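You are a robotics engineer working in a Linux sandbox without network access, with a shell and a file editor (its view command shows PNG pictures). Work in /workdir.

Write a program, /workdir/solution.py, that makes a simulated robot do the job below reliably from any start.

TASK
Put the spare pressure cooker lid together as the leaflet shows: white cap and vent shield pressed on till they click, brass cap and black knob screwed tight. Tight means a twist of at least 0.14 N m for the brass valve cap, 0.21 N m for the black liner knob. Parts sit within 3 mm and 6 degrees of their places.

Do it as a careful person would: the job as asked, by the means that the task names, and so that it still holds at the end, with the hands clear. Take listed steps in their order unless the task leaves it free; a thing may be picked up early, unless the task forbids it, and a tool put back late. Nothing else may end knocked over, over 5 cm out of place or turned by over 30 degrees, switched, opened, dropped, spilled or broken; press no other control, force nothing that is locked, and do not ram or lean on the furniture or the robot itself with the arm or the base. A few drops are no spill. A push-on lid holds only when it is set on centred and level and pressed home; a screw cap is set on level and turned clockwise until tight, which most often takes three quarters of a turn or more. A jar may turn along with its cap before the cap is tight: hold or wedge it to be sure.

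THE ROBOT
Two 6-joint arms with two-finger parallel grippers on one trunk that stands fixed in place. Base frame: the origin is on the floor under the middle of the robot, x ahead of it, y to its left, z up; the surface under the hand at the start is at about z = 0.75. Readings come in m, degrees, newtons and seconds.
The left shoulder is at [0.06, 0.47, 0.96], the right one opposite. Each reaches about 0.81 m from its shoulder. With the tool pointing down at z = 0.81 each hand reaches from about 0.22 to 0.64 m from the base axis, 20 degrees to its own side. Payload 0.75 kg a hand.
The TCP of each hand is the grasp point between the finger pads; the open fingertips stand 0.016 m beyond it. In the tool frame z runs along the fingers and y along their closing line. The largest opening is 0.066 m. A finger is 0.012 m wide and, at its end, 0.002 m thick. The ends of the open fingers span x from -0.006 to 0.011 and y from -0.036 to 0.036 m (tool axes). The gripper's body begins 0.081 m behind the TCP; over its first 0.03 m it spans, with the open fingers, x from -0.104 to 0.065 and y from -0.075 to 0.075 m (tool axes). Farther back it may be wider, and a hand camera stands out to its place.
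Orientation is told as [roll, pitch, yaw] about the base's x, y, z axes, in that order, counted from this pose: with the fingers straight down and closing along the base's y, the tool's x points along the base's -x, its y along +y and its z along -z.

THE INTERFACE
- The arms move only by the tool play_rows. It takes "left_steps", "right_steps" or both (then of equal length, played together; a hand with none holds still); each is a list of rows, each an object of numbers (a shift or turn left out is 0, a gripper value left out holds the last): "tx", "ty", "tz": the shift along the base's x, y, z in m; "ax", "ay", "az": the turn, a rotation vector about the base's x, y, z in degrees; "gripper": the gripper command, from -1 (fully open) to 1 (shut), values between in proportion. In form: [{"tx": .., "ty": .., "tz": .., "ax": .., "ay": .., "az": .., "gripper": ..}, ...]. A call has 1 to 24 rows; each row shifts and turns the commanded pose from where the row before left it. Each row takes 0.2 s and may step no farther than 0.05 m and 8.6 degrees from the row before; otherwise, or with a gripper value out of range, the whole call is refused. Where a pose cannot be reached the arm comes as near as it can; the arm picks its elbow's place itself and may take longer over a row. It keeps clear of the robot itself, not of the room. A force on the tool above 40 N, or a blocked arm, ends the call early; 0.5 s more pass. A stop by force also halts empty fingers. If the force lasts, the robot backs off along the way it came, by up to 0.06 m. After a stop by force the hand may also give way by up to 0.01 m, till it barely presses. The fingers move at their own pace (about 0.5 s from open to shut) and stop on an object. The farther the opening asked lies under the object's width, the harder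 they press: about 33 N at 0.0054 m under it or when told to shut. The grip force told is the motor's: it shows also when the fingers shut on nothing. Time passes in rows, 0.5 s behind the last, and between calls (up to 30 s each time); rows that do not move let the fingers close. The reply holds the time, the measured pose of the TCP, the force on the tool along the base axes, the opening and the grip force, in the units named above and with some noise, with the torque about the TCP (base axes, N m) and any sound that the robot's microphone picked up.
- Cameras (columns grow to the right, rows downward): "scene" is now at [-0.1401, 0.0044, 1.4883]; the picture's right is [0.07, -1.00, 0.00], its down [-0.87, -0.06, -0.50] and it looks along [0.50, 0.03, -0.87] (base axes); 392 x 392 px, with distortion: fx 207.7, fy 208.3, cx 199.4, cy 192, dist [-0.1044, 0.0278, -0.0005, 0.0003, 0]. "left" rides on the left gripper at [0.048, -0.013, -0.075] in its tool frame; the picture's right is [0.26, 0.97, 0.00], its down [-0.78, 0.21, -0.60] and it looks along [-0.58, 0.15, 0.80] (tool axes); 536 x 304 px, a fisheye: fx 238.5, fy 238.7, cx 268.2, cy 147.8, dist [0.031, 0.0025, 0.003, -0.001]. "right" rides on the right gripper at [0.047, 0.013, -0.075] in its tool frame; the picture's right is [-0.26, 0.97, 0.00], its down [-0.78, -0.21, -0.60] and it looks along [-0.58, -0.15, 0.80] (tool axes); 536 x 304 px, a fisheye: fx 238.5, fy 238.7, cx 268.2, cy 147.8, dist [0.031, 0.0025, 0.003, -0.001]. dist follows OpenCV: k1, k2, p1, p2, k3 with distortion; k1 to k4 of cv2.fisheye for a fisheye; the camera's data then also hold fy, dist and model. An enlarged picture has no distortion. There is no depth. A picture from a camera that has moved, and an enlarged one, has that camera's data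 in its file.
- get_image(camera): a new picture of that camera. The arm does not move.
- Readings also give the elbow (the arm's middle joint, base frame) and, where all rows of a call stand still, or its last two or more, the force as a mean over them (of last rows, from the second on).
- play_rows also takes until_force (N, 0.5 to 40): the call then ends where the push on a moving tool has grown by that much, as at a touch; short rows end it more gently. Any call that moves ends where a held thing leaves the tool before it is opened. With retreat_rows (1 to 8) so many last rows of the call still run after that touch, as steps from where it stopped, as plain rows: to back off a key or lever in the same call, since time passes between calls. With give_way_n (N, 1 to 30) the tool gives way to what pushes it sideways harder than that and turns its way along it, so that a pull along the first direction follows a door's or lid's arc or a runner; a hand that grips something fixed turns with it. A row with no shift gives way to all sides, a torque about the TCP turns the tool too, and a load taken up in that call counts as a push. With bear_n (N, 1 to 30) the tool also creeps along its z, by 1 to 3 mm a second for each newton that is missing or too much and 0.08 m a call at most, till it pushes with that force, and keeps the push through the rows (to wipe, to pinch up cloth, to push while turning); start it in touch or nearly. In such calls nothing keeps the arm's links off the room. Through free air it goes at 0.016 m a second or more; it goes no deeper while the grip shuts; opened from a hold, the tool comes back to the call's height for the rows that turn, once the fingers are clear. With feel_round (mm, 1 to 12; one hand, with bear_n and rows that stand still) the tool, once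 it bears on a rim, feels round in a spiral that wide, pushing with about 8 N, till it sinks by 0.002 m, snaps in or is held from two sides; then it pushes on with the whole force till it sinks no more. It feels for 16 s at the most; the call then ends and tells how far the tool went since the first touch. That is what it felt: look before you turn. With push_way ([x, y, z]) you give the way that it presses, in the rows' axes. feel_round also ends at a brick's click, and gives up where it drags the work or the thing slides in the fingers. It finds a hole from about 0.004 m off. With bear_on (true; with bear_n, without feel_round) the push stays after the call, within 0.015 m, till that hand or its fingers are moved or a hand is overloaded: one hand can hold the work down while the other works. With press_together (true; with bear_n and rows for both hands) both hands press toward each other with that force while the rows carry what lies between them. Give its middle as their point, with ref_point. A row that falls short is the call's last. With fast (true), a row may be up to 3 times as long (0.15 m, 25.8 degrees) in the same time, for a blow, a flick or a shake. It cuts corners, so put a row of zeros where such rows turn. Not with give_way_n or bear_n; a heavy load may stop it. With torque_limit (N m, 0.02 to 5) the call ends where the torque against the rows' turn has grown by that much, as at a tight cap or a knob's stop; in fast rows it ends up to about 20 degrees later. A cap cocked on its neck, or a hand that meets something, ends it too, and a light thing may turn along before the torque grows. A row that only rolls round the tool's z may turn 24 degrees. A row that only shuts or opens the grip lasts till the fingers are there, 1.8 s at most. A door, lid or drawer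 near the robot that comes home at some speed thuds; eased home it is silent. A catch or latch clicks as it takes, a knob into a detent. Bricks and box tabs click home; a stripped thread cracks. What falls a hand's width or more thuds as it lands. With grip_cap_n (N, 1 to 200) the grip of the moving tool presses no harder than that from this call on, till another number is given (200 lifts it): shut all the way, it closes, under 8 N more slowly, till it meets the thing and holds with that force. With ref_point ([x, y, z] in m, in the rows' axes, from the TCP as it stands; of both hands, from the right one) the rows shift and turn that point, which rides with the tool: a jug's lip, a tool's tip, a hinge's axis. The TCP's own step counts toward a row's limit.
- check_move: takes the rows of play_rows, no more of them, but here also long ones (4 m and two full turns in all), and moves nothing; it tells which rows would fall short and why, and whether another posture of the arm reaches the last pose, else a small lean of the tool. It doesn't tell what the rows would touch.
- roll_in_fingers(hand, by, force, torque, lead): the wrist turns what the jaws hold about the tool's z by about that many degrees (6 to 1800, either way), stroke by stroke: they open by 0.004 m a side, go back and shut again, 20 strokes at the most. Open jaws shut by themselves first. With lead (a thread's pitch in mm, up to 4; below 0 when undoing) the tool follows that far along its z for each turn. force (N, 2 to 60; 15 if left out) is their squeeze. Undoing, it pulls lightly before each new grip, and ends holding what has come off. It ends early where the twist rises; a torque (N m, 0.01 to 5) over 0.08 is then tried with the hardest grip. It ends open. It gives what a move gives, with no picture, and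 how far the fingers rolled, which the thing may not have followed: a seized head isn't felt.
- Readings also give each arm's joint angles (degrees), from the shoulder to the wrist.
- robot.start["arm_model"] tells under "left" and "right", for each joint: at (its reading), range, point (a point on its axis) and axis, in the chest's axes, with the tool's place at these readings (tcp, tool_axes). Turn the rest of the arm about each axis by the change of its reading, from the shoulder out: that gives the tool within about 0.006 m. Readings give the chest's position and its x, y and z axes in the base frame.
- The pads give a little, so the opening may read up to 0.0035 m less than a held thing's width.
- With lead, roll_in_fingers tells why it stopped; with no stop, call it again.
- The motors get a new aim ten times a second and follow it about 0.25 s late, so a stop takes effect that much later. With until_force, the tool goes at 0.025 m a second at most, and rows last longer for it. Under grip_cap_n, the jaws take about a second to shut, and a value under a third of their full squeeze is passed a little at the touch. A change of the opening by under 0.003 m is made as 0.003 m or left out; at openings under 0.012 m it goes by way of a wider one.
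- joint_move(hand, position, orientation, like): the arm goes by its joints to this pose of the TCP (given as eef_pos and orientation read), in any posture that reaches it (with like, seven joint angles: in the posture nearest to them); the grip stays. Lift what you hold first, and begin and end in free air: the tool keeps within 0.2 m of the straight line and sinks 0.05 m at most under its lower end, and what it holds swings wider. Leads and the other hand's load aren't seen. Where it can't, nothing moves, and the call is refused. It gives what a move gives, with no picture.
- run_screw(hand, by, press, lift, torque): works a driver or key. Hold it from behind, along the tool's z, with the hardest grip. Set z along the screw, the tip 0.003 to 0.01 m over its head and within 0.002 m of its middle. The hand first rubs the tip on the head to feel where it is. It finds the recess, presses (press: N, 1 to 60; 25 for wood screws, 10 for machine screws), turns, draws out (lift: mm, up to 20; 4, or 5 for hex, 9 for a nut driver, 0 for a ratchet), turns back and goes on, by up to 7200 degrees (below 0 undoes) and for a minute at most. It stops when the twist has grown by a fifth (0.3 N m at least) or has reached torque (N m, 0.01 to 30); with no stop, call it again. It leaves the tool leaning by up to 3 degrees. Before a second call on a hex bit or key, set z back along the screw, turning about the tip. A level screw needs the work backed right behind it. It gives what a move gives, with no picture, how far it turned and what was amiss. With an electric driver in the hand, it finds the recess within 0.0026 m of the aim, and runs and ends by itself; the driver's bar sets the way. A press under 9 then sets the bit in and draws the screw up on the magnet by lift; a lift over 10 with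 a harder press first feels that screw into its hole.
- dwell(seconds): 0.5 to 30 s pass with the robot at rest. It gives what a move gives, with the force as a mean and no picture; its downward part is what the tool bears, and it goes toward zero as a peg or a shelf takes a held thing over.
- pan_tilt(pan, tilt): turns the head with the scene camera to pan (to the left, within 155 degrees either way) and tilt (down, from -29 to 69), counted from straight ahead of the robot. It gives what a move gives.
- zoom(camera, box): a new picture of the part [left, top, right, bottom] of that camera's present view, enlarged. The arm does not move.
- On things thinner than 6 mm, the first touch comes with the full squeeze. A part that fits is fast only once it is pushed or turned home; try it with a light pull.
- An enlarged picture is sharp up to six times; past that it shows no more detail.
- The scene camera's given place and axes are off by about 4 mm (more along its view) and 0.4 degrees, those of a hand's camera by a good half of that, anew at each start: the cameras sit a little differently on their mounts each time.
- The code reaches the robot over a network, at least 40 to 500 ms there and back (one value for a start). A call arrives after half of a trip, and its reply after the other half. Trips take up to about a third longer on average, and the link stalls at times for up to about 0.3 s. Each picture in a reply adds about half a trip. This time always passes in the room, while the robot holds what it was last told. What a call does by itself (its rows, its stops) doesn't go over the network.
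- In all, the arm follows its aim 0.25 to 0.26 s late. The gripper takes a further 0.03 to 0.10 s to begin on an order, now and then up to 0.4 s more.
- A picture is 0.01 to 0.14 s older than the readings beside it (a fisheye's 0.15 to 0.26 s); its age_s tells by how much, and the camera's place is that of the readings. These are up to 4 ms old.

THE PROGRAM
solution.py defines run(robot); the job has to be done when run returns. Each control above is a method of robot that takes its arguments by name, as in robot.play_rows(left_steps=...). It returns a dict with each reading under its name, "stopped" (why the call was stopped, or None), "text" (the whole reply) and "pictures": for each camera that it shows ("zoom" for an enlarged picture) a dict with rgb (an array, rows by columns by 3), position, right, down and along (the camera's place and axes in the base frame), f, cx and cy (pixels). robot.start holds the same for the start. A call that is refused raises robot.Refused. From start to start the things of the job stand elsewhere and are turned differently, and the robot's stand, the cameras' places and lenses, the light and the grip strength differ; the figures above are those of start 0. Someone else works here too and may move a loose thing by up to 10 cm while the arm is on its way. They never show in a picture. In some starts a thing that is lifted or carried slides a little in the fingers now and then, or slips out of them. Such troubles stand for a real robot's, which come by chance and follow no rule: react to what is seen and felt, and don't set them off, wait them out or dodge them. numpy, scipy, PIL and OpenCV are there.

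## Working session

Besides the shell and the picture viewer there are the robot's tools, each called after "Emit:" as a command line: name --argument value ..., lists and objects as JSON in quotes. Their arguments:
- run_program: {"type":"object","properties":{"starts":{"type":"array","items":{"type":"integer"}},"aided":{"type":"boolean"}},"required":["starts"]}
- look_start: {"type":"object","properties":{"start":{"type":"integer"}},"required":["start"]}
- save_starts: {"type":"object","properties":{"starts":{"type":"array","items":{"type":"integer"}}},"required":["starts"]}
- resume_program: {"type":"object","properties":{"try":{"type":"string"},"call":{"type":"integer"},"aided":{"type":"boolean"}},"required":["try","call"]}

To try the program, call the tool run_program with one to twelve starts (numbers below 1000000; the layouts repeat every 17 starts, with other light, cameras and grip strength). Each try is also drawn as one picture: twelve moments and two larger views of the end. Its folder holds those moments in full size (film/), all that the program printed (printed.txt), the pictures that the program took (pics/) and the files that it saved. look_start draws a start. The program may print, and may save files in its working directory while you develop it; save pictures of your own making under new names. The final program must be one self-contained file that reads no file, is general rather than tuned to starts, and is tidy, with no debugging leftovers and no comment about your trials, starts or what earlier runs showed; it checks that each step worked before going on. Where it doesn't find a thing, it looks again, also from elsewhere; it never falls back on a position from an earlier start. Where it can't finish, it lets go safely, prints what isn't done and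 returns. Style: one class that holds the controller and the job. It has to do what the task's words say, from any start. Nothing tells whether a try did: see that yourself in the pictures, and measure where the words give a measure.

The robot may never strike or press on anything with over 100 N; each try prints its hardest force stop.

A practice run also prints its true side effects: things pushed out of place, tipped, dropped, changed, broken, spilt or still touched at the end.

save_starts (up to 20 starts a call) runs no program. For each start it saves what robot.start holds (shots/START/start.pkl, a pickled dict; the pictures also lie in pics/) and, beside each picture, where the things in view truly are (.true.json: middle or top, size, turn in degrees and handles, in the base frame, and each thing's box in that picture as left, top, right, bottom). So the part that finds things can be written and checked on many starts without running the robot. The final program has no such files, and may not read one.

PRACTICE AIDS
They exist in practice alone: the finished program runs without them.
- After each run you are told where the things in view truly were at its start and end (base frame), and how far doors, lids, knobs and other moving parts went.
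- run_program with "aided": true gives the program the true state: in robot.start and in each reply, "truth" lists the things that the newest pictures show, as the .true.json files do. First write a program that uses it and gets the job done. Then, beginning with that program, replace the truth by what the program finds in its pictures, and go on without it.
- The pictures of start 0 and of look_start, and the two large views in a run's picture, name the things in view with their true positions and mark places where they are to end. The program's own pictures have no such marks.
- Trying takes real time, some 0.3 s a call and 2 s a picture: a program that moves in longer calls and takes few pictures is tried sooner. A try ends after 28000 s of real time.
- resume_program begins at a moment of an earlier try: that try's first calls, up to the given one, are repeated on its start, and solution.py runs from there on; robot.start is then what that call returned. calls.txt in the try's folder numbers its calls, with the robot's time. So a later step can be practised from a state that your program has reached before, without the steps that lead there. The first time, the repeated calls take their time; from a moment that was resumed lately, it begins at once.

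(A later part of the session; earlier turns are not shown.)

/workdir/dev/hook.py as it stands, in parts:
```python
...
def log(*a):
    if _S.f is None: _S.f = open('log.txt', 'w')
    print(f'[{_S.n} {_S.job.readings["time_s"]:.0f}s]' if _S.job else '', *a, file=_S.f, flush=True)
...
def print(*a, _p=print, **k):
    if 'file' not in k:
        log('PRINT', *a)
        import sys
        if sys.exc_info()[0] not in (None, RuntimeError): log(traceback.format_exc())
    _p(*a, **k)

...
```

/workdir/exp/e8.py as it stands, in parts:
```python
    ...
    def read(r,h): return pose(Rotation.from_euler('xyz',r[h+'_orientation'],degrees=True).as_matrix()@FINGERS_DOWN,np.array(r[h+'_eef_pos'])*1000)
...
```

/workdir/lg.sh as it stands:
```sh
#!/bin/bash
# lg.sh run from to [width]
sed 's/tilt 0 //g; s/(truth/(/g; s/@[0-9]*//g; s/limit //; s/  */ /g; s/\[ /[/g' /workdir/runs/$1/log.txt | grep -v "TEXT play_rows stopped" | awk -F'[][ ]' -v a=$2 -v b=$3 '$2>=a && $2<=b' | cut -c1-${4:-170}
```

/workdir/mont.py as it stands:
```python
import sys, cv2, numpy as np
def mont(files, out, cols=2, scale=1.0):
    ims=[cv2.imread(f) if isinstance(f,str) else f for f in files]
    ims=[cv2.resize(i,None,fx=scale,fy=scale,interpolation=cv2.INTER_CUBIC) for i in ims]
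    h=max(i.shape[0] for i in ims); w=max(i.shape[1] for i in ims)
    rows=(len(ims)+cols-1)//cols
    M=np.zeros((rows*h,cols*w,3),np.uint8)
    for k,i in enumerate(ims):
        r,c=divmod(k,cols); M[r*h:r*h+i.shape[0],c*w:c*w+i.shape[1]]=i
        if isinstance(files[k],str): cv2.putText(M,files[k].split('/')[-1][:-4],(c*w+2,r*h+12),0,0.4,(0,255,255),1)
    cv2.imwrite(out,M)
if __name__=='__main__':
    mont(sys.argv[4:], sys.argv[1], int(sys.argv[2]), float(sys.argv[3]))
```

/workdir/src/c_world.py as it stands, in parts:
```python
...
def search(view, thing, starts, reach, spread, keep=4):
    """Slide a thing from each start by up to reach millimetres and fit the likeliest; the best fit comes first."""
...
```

```bash
cd /workdir && n=$(grep "FITTED sealing" runs/033_start76/log.txt | sed 's/\[//; s/ .*//'); echo $n; ./lg.sh 033_start76 $n $((n+150)) 170 | awk '!/lower to/ || ++c%3==0' | head -90
```

```text
450
[450 878s] lidfit 0.61 [-1.35 -1.2 -0.11 0.3 0.43 -0.23]
[450 878s] SITS sealing ring -0.0 score 0.55 col 1.00 [-0.5 -0.3 -0. 0.3 0.2 0.1] ( [524. -75. 808.] yaw 125.0 ) ( [524. -75. 797.] yaw -86.0 )
[450 878s] FITTED sealing ring real 947
[454 890s] inspect liner plate True [613. -440.1 770.2] lean 0.3 ( [610. -441. 771.] yaw 141.0 )
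[454 890s] PLAN liner plate right last pitch 25 q pick [10. 43. 83. -28. 41. 67.] put [33. 53. 53. 24. 64. -69.] [524.5 -76.5 806.8] lean 0.5 az 65 yaw 3.6
[455 892s] fingers 42.2 -> 41.7 F 0.1
[458 898s] loose 0.70 [-0.49 -2.42 0.37 -0.48 0.19 -0.2 ]
[460 901s] loose 0.69 [-0.04 0.38 -0.2 -0.01 0.06 0.07]
[460 901s] settle 0x [0.66 0.66 -1.57 0.07 -0.04 0.2 ]
[462 905s] settle 1x [0.43 0. -0.05 -0.11 0.06 0.17]
[463 907s] fingers 0.0 -> 25.5 F 33.5
[465 909s] held 0.75 [0.22 0.04 -0.18 -0.1 -0.24 -0.09]
[469 920s] held 0.76 [0.7 0.01 2.59 -0.1 -0.37 -0.56]
[470 920s] lidfit 0.61 [-6.8 -3.92 -0.99 0.16 -0.13 10.53]
[479 937s] settle 8x [-1.78 -1.14 -0.16 -0.51 0.43 0.24]
[480 937s] held 0.77 [-0. -0. 0.02 -0.05 -0.05 -0.02]
[481 937s] lidfit 0.40 [-0.57 -0.13 1.12 -0.07 0.12 -0.2 ]
[489 952s] settle 8x [0.82 0.24 1.48 0.09 -0.22 0.18]
[492 957s] lower to 21.0 push 0 -> 26.5 [1.4 1.7 26.5 0.3 -0.3 -0.2] F [-3.6 -3.1 3.4] M [0.02 -0.08 -0.1 ]
[494 959s] held 0.77 [-0. -0. 0. 0. -0.01 -0.01]
[495 959s] lidfit 0.42 [0.13 -0.28 0.08 0.04 0.2 0.33]
[503 974s] settle 8x [0.86 0.35 1.62 -0.1 -0.3 -0.07]
[506 978s] lower to 21.0 push 0 -> 26.4 [1.8 0.9 26.4 0.4 -0.2 -0.2] F [-9.4 -5.4 2.8] M [0.15 -0.15 -0.13]
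[508 980s] held 0.77 [0. -0. -0. 0.01 -0.02 -0.01]
[509 980s] lidfit 0.41 [-0.01 0.3 -0.25 0.02 0.03 -0.29]
[517 995s] settle 8x [0.1 0.17 2.14 -0.03 -0.22 0.14]
[520 1000s] lower to 21.0 push 0 -> 26.9 [1.9 1.3 26.9 0.7 -0.2 -0.3] F [-4. -2.6 3. ] M [0.13 -0.14 -0.17]
[522 1002s] held 0.77 [-0. -0.01 0.02 -0.02 -0. -0.02]
[523 1002s] lidfit 0.44 [0.34 0.52 0.13 0.11 -0.02 -0.46]
[531 1017s] settle 8x [0.11 -0.37 -2.15 0.05 0.22 -0.15]
[534 1022s] lower to 21.0 push 0 -> 26.5 [1.2 1.3 26.5 0.4 -0.1 -0.1] F [-6. -3.7 5.3] M [-0.05 0.15 0.06]
[536 1024s] held 0.76 [-0. 0.02 -0.02 0.03 -0.01 -0. ]
[537 1024s] lidfit 0.38 [-0.3 -0.58 0.32 -0.06 -0.07 0.2 ]
[542 1034s] settle 5x [0.08 0.17 0.16 -0.06 -0.11 0.33]
[545 1038s] lower to 21.0 push 0 -> 26.3 [1.4 1.1 26.3 0.6 -0.2 0.1] F [-8.6 -4.5 2.5] M [0.07 -0.21 -0.13]
[547 1040s] held 0.76 [0.01 -0.03 0.02 -0.03 -0.01 -0.01]
[548 1040s] lidfit 0.40 [0.17 0.22 -0.31 0.02 0.01 0.15]
[556 1055s] settle 8x [-0.37 -0.41 0.47 0.1 0.17 -0.11]
[559 1060s] lower to 21.0 push 0 -> 26.3 [2.2 2.2 26.3 1. -0.4 -0.1] F [10.7 5.6 9.4] M [-0.13 0.08 0.08]
[560 1062s] PRINT liner plate: the liner plate does not go into its seat
[560 1062s] RECOVER
[566 1072s] held 0.83 [-0.01 -0. 0.11 -0.12 0.04 -0.05]
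[570 1080s] settle 3x [-0.2 0.61 1.09 -0.09 -0.15 -0.16]
[573 1084s] fingers 42.2 -> 42.3 F 0.0
[573 1084s] released ( [508. -315. 771.] yaw -90.0 )
[576 1090s] inspect liner plate True [510.4 -312.9 771.3] lean 0.4 ( [508. -315. 771.] yaw -90.0 )
[576 1090s] PLAN liner plate right last pitch 15 q pick [18. 32. 102. 7. 32. -17.] put [40. 49. 59. 1. 58. -4.] [517.5 -80.4 806.9] lean 0.4 az 41 yaw 13.9
[577 1092s] fingers 42.2 -> 42.3 F 0.1
[580 1096s] loose 0.79 [0.52 -1.44 -0.48 -0.22 -0.02 -0.06]
[582 1099s] loose 0.83 [-0.05 0.28 0.23 -0.02 0.03 -0.02]
[582 1099s] settle 0x [1.21 -0.44 -1.11 -0.11 -0.15 0.08]
[583 1102s] settle 0x [-0.12 0.18 0.2 0.07 -0.14 0.1 ]
[584 1103s] fingers 0.0 -> 25.5 F 33.4
[586 1105s] held 0.83 [0.47 0.01 -0.03 0.04 -0.25 -0.13]
[587 1109s] STOPPED play_rows stopped in row 10 (right hand): the held thing left the tool; the commanded pose is now the measured one
[587 1109s] PRINT liner plate: the right arm was stopped: stopped in row 10 (right hand): the held thing left the tool; the commanded pose is now the measured one
[587 1109s] RECOVER
[589 1112s] fingers 42.2 -> 42.6 F 0.0
[589 1112s] released ( [524. -266. 795.] tilt 17 yaw -87.0 )
[593 1118s] inspect liner plate False ( [524. -266. 795.] tilt 17 yaw -87.0 )
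```

```bash
cd /workdir && python3 mont.py tmp/m.jpg 3 0.8 runs/033_start76/v0450_lid.jpg runs/033_start76/v0470_lid.jpg runs/033_start76/v0481_lid.jpg runs/033_start76/v0469_held.jpg runs/033_start76/v0593_insp.jpg $(ls runs/033_start69/v0*_lid.jpg | awk -F'[v_]' '1' | sed -n '22p')
```

```text
(no output)
```

View /workdir/tmp/m.jpg

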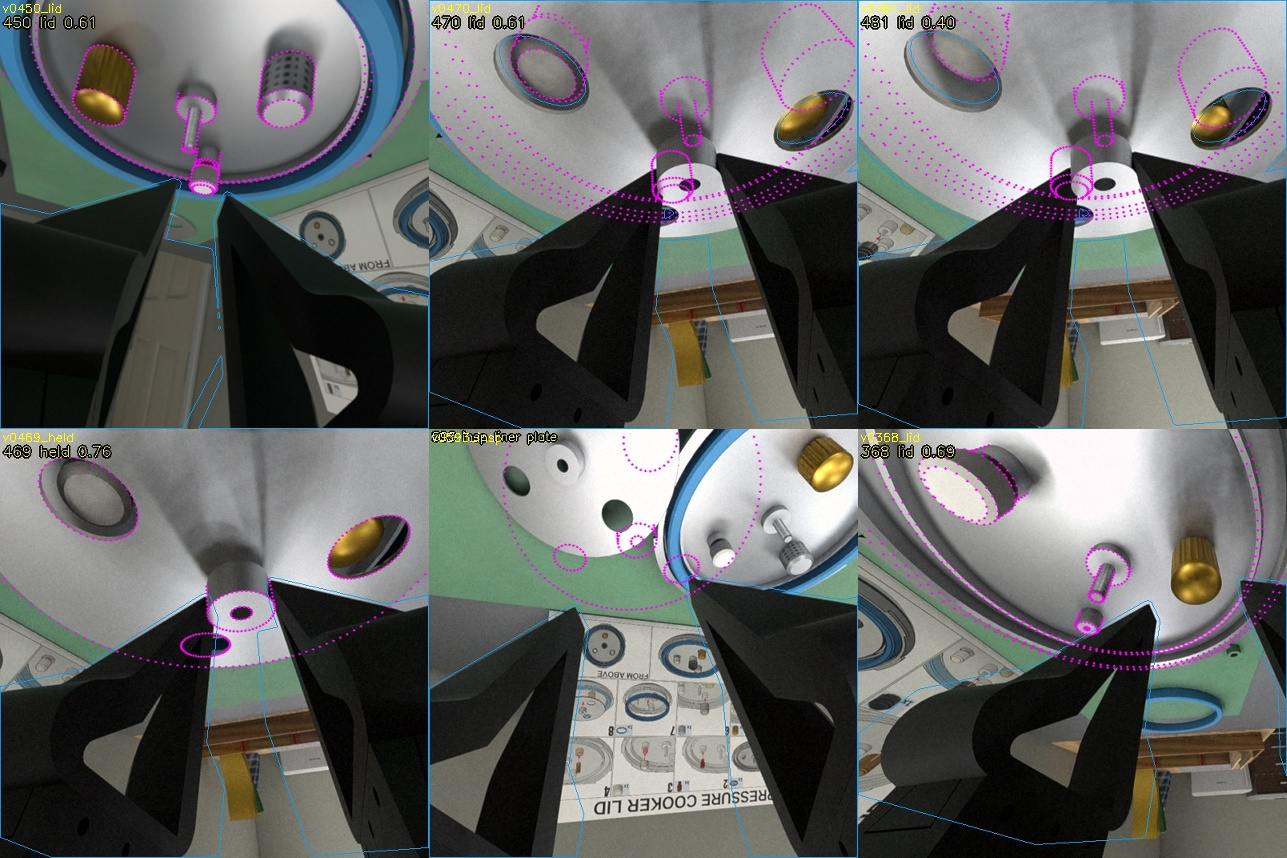

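```bash
cd /workdir && show(){ n=$(grep -m1 "PRINT $2" runs/033_start$1/log.txt | sed 's/\[//; s/ .*//'); echo "== $1 $2 $n"; ./lg.sh 033_start$1 $((n-$3)) $((n+$4)) 190; }; show 68 plunger 8 50 | grep -v "settle\|lower"; show 71 brass 22 32; show 75 brass 22 12; show 75 vent 30 50
```

```text
== 68 plunger 205
[200 459s] board [566.1 27.5 761.9] lean 0.0 az 120 yaw -0.2
[200 459s] inspect vent shield True [348.6 -237. 764.6] lean 179.7 ( [347. -237. 762.] tilt 180 yaw 35.0 )
[200 459s] PLAN vent shield right stage pitch -130 q pick [56. 48. 87. -31. 87. 152.] put [49. 27. 130. -52. 51. -28.] [323.8 -349.2 763. ] lean 90.0 az -60 yaw 30.0
[201 462s] fingers 42.0 -> 42.1 F 0.1
[205 474s] loose 0.16 [0.6 -1.86 0.36 0.18 0.17 0.02]
[205 474s] PRINT plunger: the vent shield is no longer where it was
[205 474s] RECOVER
[216 503s] board [569.1 27.4 761.9] lean 0.0 az 120 yaw -0.2
[216 503s] inspect plunger True [351.6 -220. 763.1] lean 0.5 ( [347. -219. 763.] yaw -154.0 )
[216 503s] PLAN plunger right last pitch 40 q pick [51. 46. 82. -20. 87. 156.] put [43. 49. 66. 35. 36. -55.] [488.4 29. 799.4] lean 0.3 az 48 yaw 172.2
[221 519s] board [566.1 27.5 761.9] lean 0.0 az 120 yaw -0.2
[221 519s] inspect vent shield True [348.3 -237.2 764.3] lean 179.7 ( [347. -237. 762.] tilt 180 yaw 35.0 )
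[221 519s] PLAN vent shield right stage pitch 140 q pick [22. 24. 138. 105. 32. 27.] put [75. 52. 79. -77. 34. 107.] [319.2 83.8 763. ] lean 90.0 az 30 yaw -60.0
[222 523s] fingers 42.0 -> 42.1 F 0.0
[227 537s] loose 0.71 [1.04 -1.62 -0.65 0.07 0.13 0.01]
[229 540s] loose 0.70 [0.37 -0.16 0.15 0.12 -0.1 0. ]
[232 547s] fingers 0.0 -> 24.6 F 33.0
[234 550s] held 0.75 [0.82 -0.07 0.26 0.16 0.14 0.14]
[238 562s] held 0.65 [-0.62 -0.02 1.58 0.02 -0.11 0.01]
[242 570s] fingers 42.0 -> 42.4 F 0.1
[242 570s] released ( [326. 93. 763.] tilt 90 yaw 120.0 )
[246 583s] board [566.1 27.5 761.9] lean 0.0 az 120 yaw -0.2
[246 583s] inspect plunger True [348.8 -217.8 764. ] lean 0.2 ( [347. -219. 763.] yaw -154.0 )
[246 583s] PLAN plunger right last pitch 30 q pick [26. 30. 111. 38. 52. -129.] put [49. 51. 57. 3. 42. -5.] [488.4 29. 799.4] lean 0.3 az 48 yaw -75.3
[247 586s] fingers 26.0 -> 26.5 F 0.0
[250 590s] loose 0.73 [0.31 -0.48 0.66 -0.43 -0.25 -0.02]
[252 594s] loose 0.72 [-0.16 0.1 0.24 0.05 0.02 0.01]
== 71 brass 331
[309 599s] lower to 0.0 push 0 -> 0.4 [0.4 1.1 0.4 0.5 0. 0.1] F [-0.6 0.8 0.3] M [-0.34 -0.02 -0.23]
[310 600s] fingers 43.0 -> 43.0 F 0.1
[313 605s] lidfit 0.66 [0.33 1.34 -0.51 -0.04 0.1 -0.67]
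[314 607s] settle 1x [0.08 0.74 0.76 0.12 -0.4 0.21]
[315 608s] fingers 0.0 -> 25.2 F 33.2
[315 608s] gripped ( [528. -20. 797.] yaw -85.0 )
[316 610s] TIGHTEN True [0.27] ( [528. -20. 797.] yaw -85.0 )
[317 611s] lower to 0.0 push 0 -> -0.0 [-0.3 -0.2 -0. -0.1 -0. -0.1] F [4.4 4.8 -7. ] M [0.28 -0.01 -0.08]
[318 612s] fingers 43.0 -> 43.0 F 0.1
[321 615s] lidfit 0.61 [-0.61 -0.77 0.51 0.07 -0.14 -0. ]
[322 617s] settle 1x [-0.75 0.3 1.25 0.31 0.17 0.24]
[323 618s] fingers 0.0 -> 25.2 F 32.7
[323 618s] gripped ( [528. -20. 797.] yaw -85.0 )
[327 624s] TIGHTEN True [0.11 0.11 0.2 0.38] ( [531. -36. 797.] yaw -97.0 )
[328 625s] lower to 0.0 push 0 -> -0.0 [-0.2 -0.2 -0. -0.1 0.1 -0.1] F [8.2 6.6 -6.5] M [0.21 -0.08 -0.05]
[329 626s] fingers 43.0 -> 43.4 F 0.1
[331 629s] lidfit 0.32 [6.07 -12.67 0.29 -0.94 0.28 -11.8 ]
[331 629s] PRINT brass cap: the lid is not where it was
[331 629s] RECOVER
[341 650s] lidfit 0.61 [0.4 0.15 0.06 0.12 -0.01 0.4 ]
[343 654s] lidfit 0.67 [-0.26 -0.33 0.04 -0.01 0.17 0.02]
[343 654s] SITS brass cap -0.4 score 0.78 col 1.00 [0.2 0.3 -0.4 0. -0.1 -0. ] ( [480. -30. 816.] yaw -41.0 ) ( [531. -36. 797.] yaw -97.0 )
[345 656s] lidfit 0.67 [-0.22 -0.14 -0.1 0. 0.03 -0.03]
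[345 656s] SITS brass cap -0.5 score 0.79 col 1.00 [0.2 0.3 -0.5 0. -0.1 -0. ] ( [480. -30. 816.] yaw -41.0 ) ( [531. -36. 797.] yaw -97.0 )
[345 656s] FITTED brass cap real 760
[347 661s] board [568.3 -11.4 761.9] lean 0.0 az -58 yaw 0.4
[347 661s] inspect vent shield True [485.1 -269.6 775.6] lean 0.2 ( [482. -277. 774.] yaw -9.0 )
[347 661s] PLAN vent shield right last pitch 35 q pick [11. 36. 100. 49. 48. -115.] put [43. 60. 44. 4. 41. -6.] [566.6 11.7 800.1] lean 0.2 az -32 yaw -43.3
[348 663s] fingers 42.0 -> 43.4 F 0.1
[352 672s] loose 0.71 [0.26 -0.5 0.07 -0.11 0.29 0.01]
[354 675s] loose 0.68 [0.11 0.11 -0.03 0.03 -0.09 -0. ]
[354 675s] settle 0x [0.43 0.77 -1.29 -0.02 -0.23 -0.17]
[355 677s] settle 0x [0.43 -0.11 0.16 -0.08 -0.25 -0.06]
[356 679s] fingers 0.0 -> 24.8 F 33.5
[358 681s] held 0.84 [-0.9 -0.04 -0.32 -0. 0.11 -0. ]
[362 689s] held 0.63 [0.12 0.02 -0.03 -0.02 0.07 0.01]
[363 689s] lidfit 0.69 [-0.09 0.14 -0.92 0.18 -0.39 -0.19]
== 75 brass 277
[255 490s] lower to 0.0 push 0 -> 0.5 [-0.5 0. 0.5 0.2 -0.1 0.7] F [0.8 0.9 1.3] M [-0.06 0.01 0.01]
[256 492s] lower to -2.5 push 0 -> 0.2 [-0.5 0. 0.2 0.3 0.1 0.1] F [1.7 -0.1 7.7] M [-0.22 0.15 0.07]
[257 493s] lower to -5.0 push 0 -> 0.1 [-0.3 0.1 0.1 0.3 0.1 -0.4] F [-8.8 -5.5 10.5] M [0.14 -0.2 -0.13]
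[258 499s] TWIST 117 False push 5 total 118 F [-7.8 -9.1 5.4] M [0.14 -0.29 0.14] q [43. 40. 75. -22. 65. 100.] ( [485. -171. 820.] yaw -61.0 ) ( [537. -170. 797.] yaw -89.0 )
[259 501s] lower to 0.0 push 0 -> 0.1 [-0.1 0. 0.1 -0. 0. 0. ] F [-5.8 -7.4 0. ] M [0.15 -0.27 0.06]
[260 502s] fingers 43.0 -> 43.3 F 0.1
[262 505s] fingers 43.0 -> 43.3 F 0.2
[266 513s] loose 0.74 [-1.81 -0.94 -0.25 -0.1 0.27 0.01]
[268 516s] loose 0.73 [0.07 -0.09 -0.06 -0.06 -0.06 0. ]
[268 516s] settle 0x [0.44 0.88 -0.94 -0.09 -0.02 0.17]
[277 531s] settle 8x [-2.03 -0.52 -2.95 -0.39 0.49 0.01]
[277 531s] PRINT brass cap: the fingers do not get round the brass cap
[277 531s] RECOVER
[281 535s] lidfit 0.62 [-1.64 -0.19 -0.16 -0.01 0.12 1.29]
[281 535s] SITS brass cap 3.6 score 0.76 col 1.00 [0. 0.6 3.6 0.1 -0.1 -0. ] ( [485. -171. 820.] yaw -61.0 ) ( [537. -170. 797.] yaw -89.0 )
[282 537s] fingers 43.0 -> 43.3 F 0.1
[285 540s] loose 0.74 [-0.11 0.5 -0.2 -0.06 0.04 0. ]
[287 543s] loose 0.75 [-0.05 -0.04 -0.04 -0.04 -0.04 -0. ]
[288 545s] settle 1x [0.14 0.95 -0.31 0.16 -0.15 0.25]
[289 547s] settle 0x [-0.43 0.57 0.28 0.07 -0.13 -0. ]
== 75 vent 453
[425 808s] settle 2x [-0.06 -0.82 0.41 -0.18 -0. 0.03]
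[426 808s] held 0.73 [0.01 0.01 -0.02 -0.03 -0. 0.01]
[427 808s] lidfit 0.65 [0.11 -0.01 0.01 -0.06 -0.17 0.04]
[432 816s] settle 5x [-0.14 0.03 -0.1 0.13 -0.27 0.03]
[433 818s] lower to 11.0 push 0 -> 11.3 [-0.9 -0.7 11.3 -0.1 0.3 -0.3] F [2.9 1.3 2.2] M [-0.06 0.22 -0.11]
[434 820s] lower to 8.5 push 0 -> 9.9 [-0.6 -0.2 9.9 -0.1 -0. -0.4] F [3.1 1.6 2.4] M [-0.14 0.13 -0.05]
[435 821s] lower to 6.0 push 0 -> 7.8 [-0.4 0.1 7.8 -0.1 0.1 -0.2] F [-3.4 -2.8 1.9] M [-0.07 -0.01 -0.03]
[436 822s] lower to 3.5 push 0 -> 5.3 [-0.3 -0. 5.3 0.1 0.1 -0.5] F [0.2 1.1 1.8] M [-0.04 0.04 -0.05]
[437 824s] lower to 1.0 push 0 -> 4.0 [-0.5 0. 4. -0.1 0.1 0. ] F [2.3 1.1 3.1] M [-0.16 0.08 0.01]
[438 826s] lower to -1.5 push 0 -> 0.5 [-0.5 -0.2 0.5 -0. 0.2 -0.1] F [-3.1 -2.5 1.9] M [0.08 -0.16 0.05]
[439 827s] lower to -4.0 push 0 -> -0.1 [0.2 -0.1 -0.1 0. 0. -0.3] F [-1.1 -0.2 6.1] M [-0.04 0.13 -0.06]
[440 829s] lower to -6.5 push 0 -> -0.1 [0.8 0.4 -0.1 0.1 -0.3 0.1] F [-7.3 -4.1 9.2] M [0.05 -0.1 0.04]
[441 830s] lower to 0.0 push 4 -> 0.1 [-1. -0.3 0.1 0.1 0.4 -0.4] F [0.6 1.1 5.9] M [0.25 -0.18 -0.01]
[442 832s] lower to 0.0 push 6 -> 0.0 [-1.2 -0.5 0. 0.4 0.6 -0.7] F [8.3 4.5 7.5] M [0. -0.06 -0.04]
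[443 833s] lower to 0.0 push 8 -> 0.1 [-1.5 -0.5 0.1 0.6 0.8 -0.3] F [12.8 10. 7.1] M [-0.14 0.01 -0.06]
[444 835s] lower to 0.0 push 10 -> -0.2 [-1.5 -0.7 -0.2 0.6 0.9 -0.6] F [7.4 3.5 6.6] M [0.12 -0.36 0.06]
[445 836s] lower to 0.0 push 12 -> -0.3 [-1.8 -0.9 -0.3 0.7 1.1 -1. ] F [12.6 8.6 8.9] M [0.04 -0.08 -0.06]
[446 838s] lower to 0.0 push 14 -> -0.5 [-2.1 -1. -0.5 0.7 1.2 -0.9] F [10.2 6.3 12.5] M [0.21 -0.13 0.02]
[447 839s] lower to 0.0 push 16 -> -5.4 [-5.8 -2.2 -5.4 0.4 2.1 -1.2] F [9. 6.6 14.2] M [0.12 -0.08 -0.04]
[448 841s] lower to 0.0 push 18 -> -6.1 [-6.3 -2.4 -6.1 0.3 2.9 -1.2] F [2.2 0.9 15.2] M [0.2 -0.32 0.05]
[449 842s] lower to 0.0 push 20 -> -7.9 [-9.1 -3.7 -7.9 0.3 3.1 -1.2] F [14.2 8.3 7.9] M [0.16 -0.14 -0.01]
[450 844s] lower to 0.0 push 22 -> -7.9 [-9.7 -3.8 -7.9 0.4 3.5 -1.6] F [14. 8.6 7.6] M [0. -0.07 -0.04]
[451 846s] lower to 0.0 push 24 -> -7.8 [-10. -3.5 -7.8 0.3 3.5 -1.4] F [9.5 5.5 7.4] M [0.2 -0.44 0.02]
[452 847s] lower to 0.0 push 26 -> -7.8 [-10.2 -3.5 -7.8 0.6 3.7 -1.8] F [12.5 7.1 8.2] M [0.15 -0.45 0.05]
[453 849s] lower to 0.0 push 28 -> -7.8 [-11.3 -4. -7.8 0.6 3.9 -1.8] F [14.6 9.3 9.3] M [0.22 -0.38 0.01]
[453 849s] PRINT vent shield: the vent shield did not click
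[453 849s] RECOVER
[460 861s] held 0.85 [-10.07 0.08 -4.77 -0.35 -3.22 0.15]
[463 867s] held 0.81 [0.04 0.05 -0.15 -0.02 -0.08 -0.08]
[464 870s] settle 0x [0.29 -0.44 -0.16 0.06 0.02 -0.07]
[465 871s] lower to 0.0 push 0 -> 1.9 [-0.6 0.2 1.9 -0.2 0.1 0.2] F [-3. -1.7 10.9] M [-0.23 0.16 -0.11]
[466 873s] lower to -2.0 push 0 -> 1.9 [-0.4 0.3 1.9 -0.2 -0. 0.1] F [-3.4 -1.9 15.3] M [-0.31 0.23 -0.13]
[467 874s] fingers 42.0 -> 41.6 F 0.0
[467 874s] released ( [327. -182. 762.] yaw -172.0 )
[471 886s] board [565.9 -165.8 761.8] lean 0.0 az -176 yaw -0.5
[471 886s] inspect vent shield True [329.2 -178.2 763.3] lean 0.3 ( [327. -182. 762.] yaw -172.0 )
[471 886s] PLAN vent shield right last pitch 25 q pick [60. 31. 109. -34. 49. 122.] put [36. 46. 67. -10. 43. 20.] [572.2 -122.9 799.6] lean 0.6 az 124 yaw 59.5
[472 888s] fingers 42.0 -> 42.1 F 0.1
[476 897s] loose 0.80 [-0.21 -1.71 -0.18 -0.63 0. -0. ]
[478 900s] loose 0.75 [0.15 0.4 -0.02 -0.01 -0.14 0.01]
[479 902s] settle 1x [0.73 -0.16 -1.21 -0.05 -0.16 0.07]
[482 907s] settle 2x [-0.31 -0.18 -0.2 0.04 0.06 0.37]
[483 908s] fingers 0.0 -> 24.7 F 27.9
[485 911s] held 0.83 [-0.8 -0.03 -0.36 -0.36 -0.04 0.17]
[489 919s] held 0.78 [0.11 -0.01 0.01 0.01 0.07 -0.01]
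[490 919s] lidfit 0.66 [-2.26 -1.55 -0.27 0.03 0.15 0.56]
[491 922s] settle 0x [-0.64 0.27 -0.53 -0.18 -0. 0.41]
[492 922s] held 0.76 [0.01 0.01 -0.03 -0.01 -0.01 0. ]
[493 922s] lidfit 0.68 [-0.03 0.41 0.1 0.01 -0.11 0.03]
[500 934s] settle 7x [0.11 -0.13 0.47 0.28 -0.06 0.15]
[501 935s] lower to 11.0 push 0 -> 11.9 [-0.2 0.3 11.9 0. -0. -0.4] F [-0.5 0.6 2.6] M [-0.08 0.21 -0.1 ]
[502 937s] lower to 8.5 push 0 -> 8.5 [-0.1 0.3 8.5 0.2 -0. -0.2] F [0.3 1.6 3.4] M [-0.06 0.13 -0.04]
[503 938s] lower to 6.0 push 0 -> 7.3 [0.1 0.2 7.3 0.2 -0. -0.1] F [1.5 1.4 2.1] M [-0.08 0.22 -0.11]
```

```bash
cd /workdir && for f in runs/033_*/log.txt runs/031_*/log.txt; do echo -n "$(basename $(dirname $f)) grip $(grep -m1 'fingers 0.0' $f | sed 's/.*F //'): "; grep -A1 -i "heard" $f | grep "lower to" | sed 's/.*lower to//; s/\[.*F/ F/; s/ M.*//' | tr -s ' ' | tr '\n' '|'; echo; done; grep -h -i heard runs/033_*/log.txt | sed 's/.*TEXT//' | sort | uniq -c | cut -c1-200
```

```text
033_start68 grip 32.6:  0.0 push 8 -> -1.1 F [7.5 6.5 6. ]| 0.0 push 14 -> -1.2 F [ 5.5 -4.9 16.3]|
033_start69 grip 23.4:  0.0 push 4 -> -1.4 F [0.4 0.2 7.4]| 0.0 push 16 -> -1.5 F [ 3.1 0.4 15.4]|
033_start71 grip 32.9:  0.0 push 4 -> -1.4 F [5.9 4.5 5.7]| 0.0 push 18 -> -1.0 F [10.1 10.3 16.5]|
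033_start73 grip 32.7:  0.0 push 4 -> -1.4 F [3.9 1.7 6.7]| 0.0 push 18 -> -1.5 F [ 1.4 0.7 17.1]|
033_start75 grip 27.9:  0.0 push 4 -> -1.4 F [ 1.2 -0.6 8.7]| 0.0 push 18 -> -1.6 F [11.4 6. 17. ]|
033_start76 grip 32.9:  0.0 push 14 -> -0.9 F [5.2 4.5 9.7]| 0.0 push 14 -> -1.0 F [ 2.1 3.3 12.1]|
033_start77 grip 32.7:  0.0 push 8 -> -1.0 F [ 7.1 -7.5 7.8]|
033_start78 grip 33.0:  0.0 push 14 -> -1.8 F [ 6.8 -6.7 12.1]|
033_start79 grip 31.8:  0.0 push 8 -> -1.2 F [ 9.6 -8.5 8.9]| 0.0 push 18 -> -0.9 F [ 3.2 -2.9 16. ]|
033_start80 grip 24.1:  0.0 push 8 -> -1.1 F [0.3 0.1 5.5]| 0.0 push 18 -> -7.7 F [11.3 10. 17.2]|
033_start82 grip 30.4:  0.0 push 4 -> -1.2 F [-1.1 -0.2 5.7]| 0.0 push 16 -> -1.7 F [ 4.6 1. 15.6]|
033_start84 grip 32.3:  0.0 push 10 -> -1.0 F [6.6 4.3 7.2]|
031_start16 grip 32.3: 
031_start2 grip 32.4:  0.0 push 4 -> -1.2 F [-2.5 -1. 6.1]| 0.0 push 16 -> -1.3 F [10.7 -6.6 15.3]|
031_start21 grip 27.0:  0.0 push 8 -> -1.3 F [ 7. -6.7 6.2]| 0.0 push 18 -> -8.2 F [ 6.2 -3.9 15.9]|
031_start7 grip 32.8:  0.0 push 4 -> -1.2 F [-2.2 -1.3 7.1]| 0.0 push 16 -> -1.0 F [ 3.8 0. 13.9]|
     21  play_rows heard: snap
```

```bash
cd /workdir && python3 - <<'EOF'
import glob,re,numpy as np
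# settle statistics and slides
for f in sorted(glob.glob('runs/033_*/log.txt')):
    L=open(f).read().splitlines()
    s8=[l for l in L if 'settle 8x' in l]
    slides=[]
    for l in L:
        m=re.search(r'\[(\d+).* held ([0-9.]+) \[([^\]]*)\]',l)
        if m:
            v=np.array(m.group(3).split(),float)
            if np.linalg.norm(v[:3])>2 or np.abs(v[3:]).max()>2.5 or float(m.group(2))<.5: slides.append((m.group(1),m.group(2),v.round(1).tolist()))
    low=[(re.search(r'\[(\d+)',l).group(1),re.search(r'lidfit ([0-9.]+)',l).group(1)) for l in L if 'lidfit' in l and float(re.search(r'lidfit ([0-9.]+)',l).group(1))<.5]
    print(f[5:16],'settle8',len(s8),'low lid',len(low),low[:4]); print('    ',slides[:7])
EOF
```

```text
033_start68 settle8 5 low lid 1 [('338', '0.48')]
     [('464', '0.76', [0.4, -0.0, -0.6, 0.6, 3.4, -0.8]), ('509', '0.62', [2.9, 0.3, -1.5, 1.0, 0.2, 0.4]), ('513', '0.51', [-0.4, 0.1, -0.9, 0.2, 2.5, 0.2]), ('560', '0.79', [2.4, 0.0, 5.0, -0.1, 0.2, -0.5])]
033_start69 settle8 3 low lid 0 []
     [('236', '0.49', [0.1, -0.0, -0.1, -0.0, -0.1, 0.0])]
033_start71 settle8 3 low lid 1 [('331', '0.32')]
     [('411', '0.49', [0.6, 0.1, -0.7, 0.8, 1.7, 1.4])]
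033_start73 settle8 5 low lid 0 []
     [('437', '0.64', [0.9, 0.0, 2.4, -0.2, -0.1, 0.1])]
033_start75 settle8 4 low lid 0 []
     [('460', '0.85', [-10.1, 0.1, -4.8, -0.4, -3.2, 0.2])]
033_start76 settle8 8 low lid 7 [('358', '0.47'), ('481', '0.40'), ('495', '0.42'), ('509', '0.41')]
     [('387', '0.71', [0.0, 0.0, 0.1, 0.0, -3.8, -0.0]), ('469', '0.76', [0.7, 0.0, 2.6, -0.1, -0.4, -0.6])]
033_start77 settle8 0 low lid 0 []
     []
033_start78 settle8 6 low lid 0 []
     []
033_start79 settle8 5 low lid 3 [('656', '0.49'), ('689', '0.49'), ('853', '0.49')]
     [('501', '0.51', [3.0, 0.2, -0.8, -0.1, -0.1, 0.8]), ('504', '0.50', [-1.7, 0.0, -4.3, -1.4, 0.6, 0.6])]
033_start80 settle8 5 low lid 0 []
     [('336', '0.49', [1.2, 0.2, -1.3, 0.5, -6.7, -0.2])]
033_start82 settle8 4 low lid 12 [('645', '0.49'), ('677', '0.49'), ('685', '0.49'), ('693', '0.48')]
     [('256', '0.61', [0.1, -0.0, -0.2, 0.0, 3.6, -0.0]), ('302', '0.67', [0.6, 0.0, 1.2, 0.2, -3.8, -0.3])]
033_start84 settle8 1 low lid 0 []
     [('210', '0.67', [0.0, 0.0, -0.2, 0.1, 2.6, -0.0])]
```

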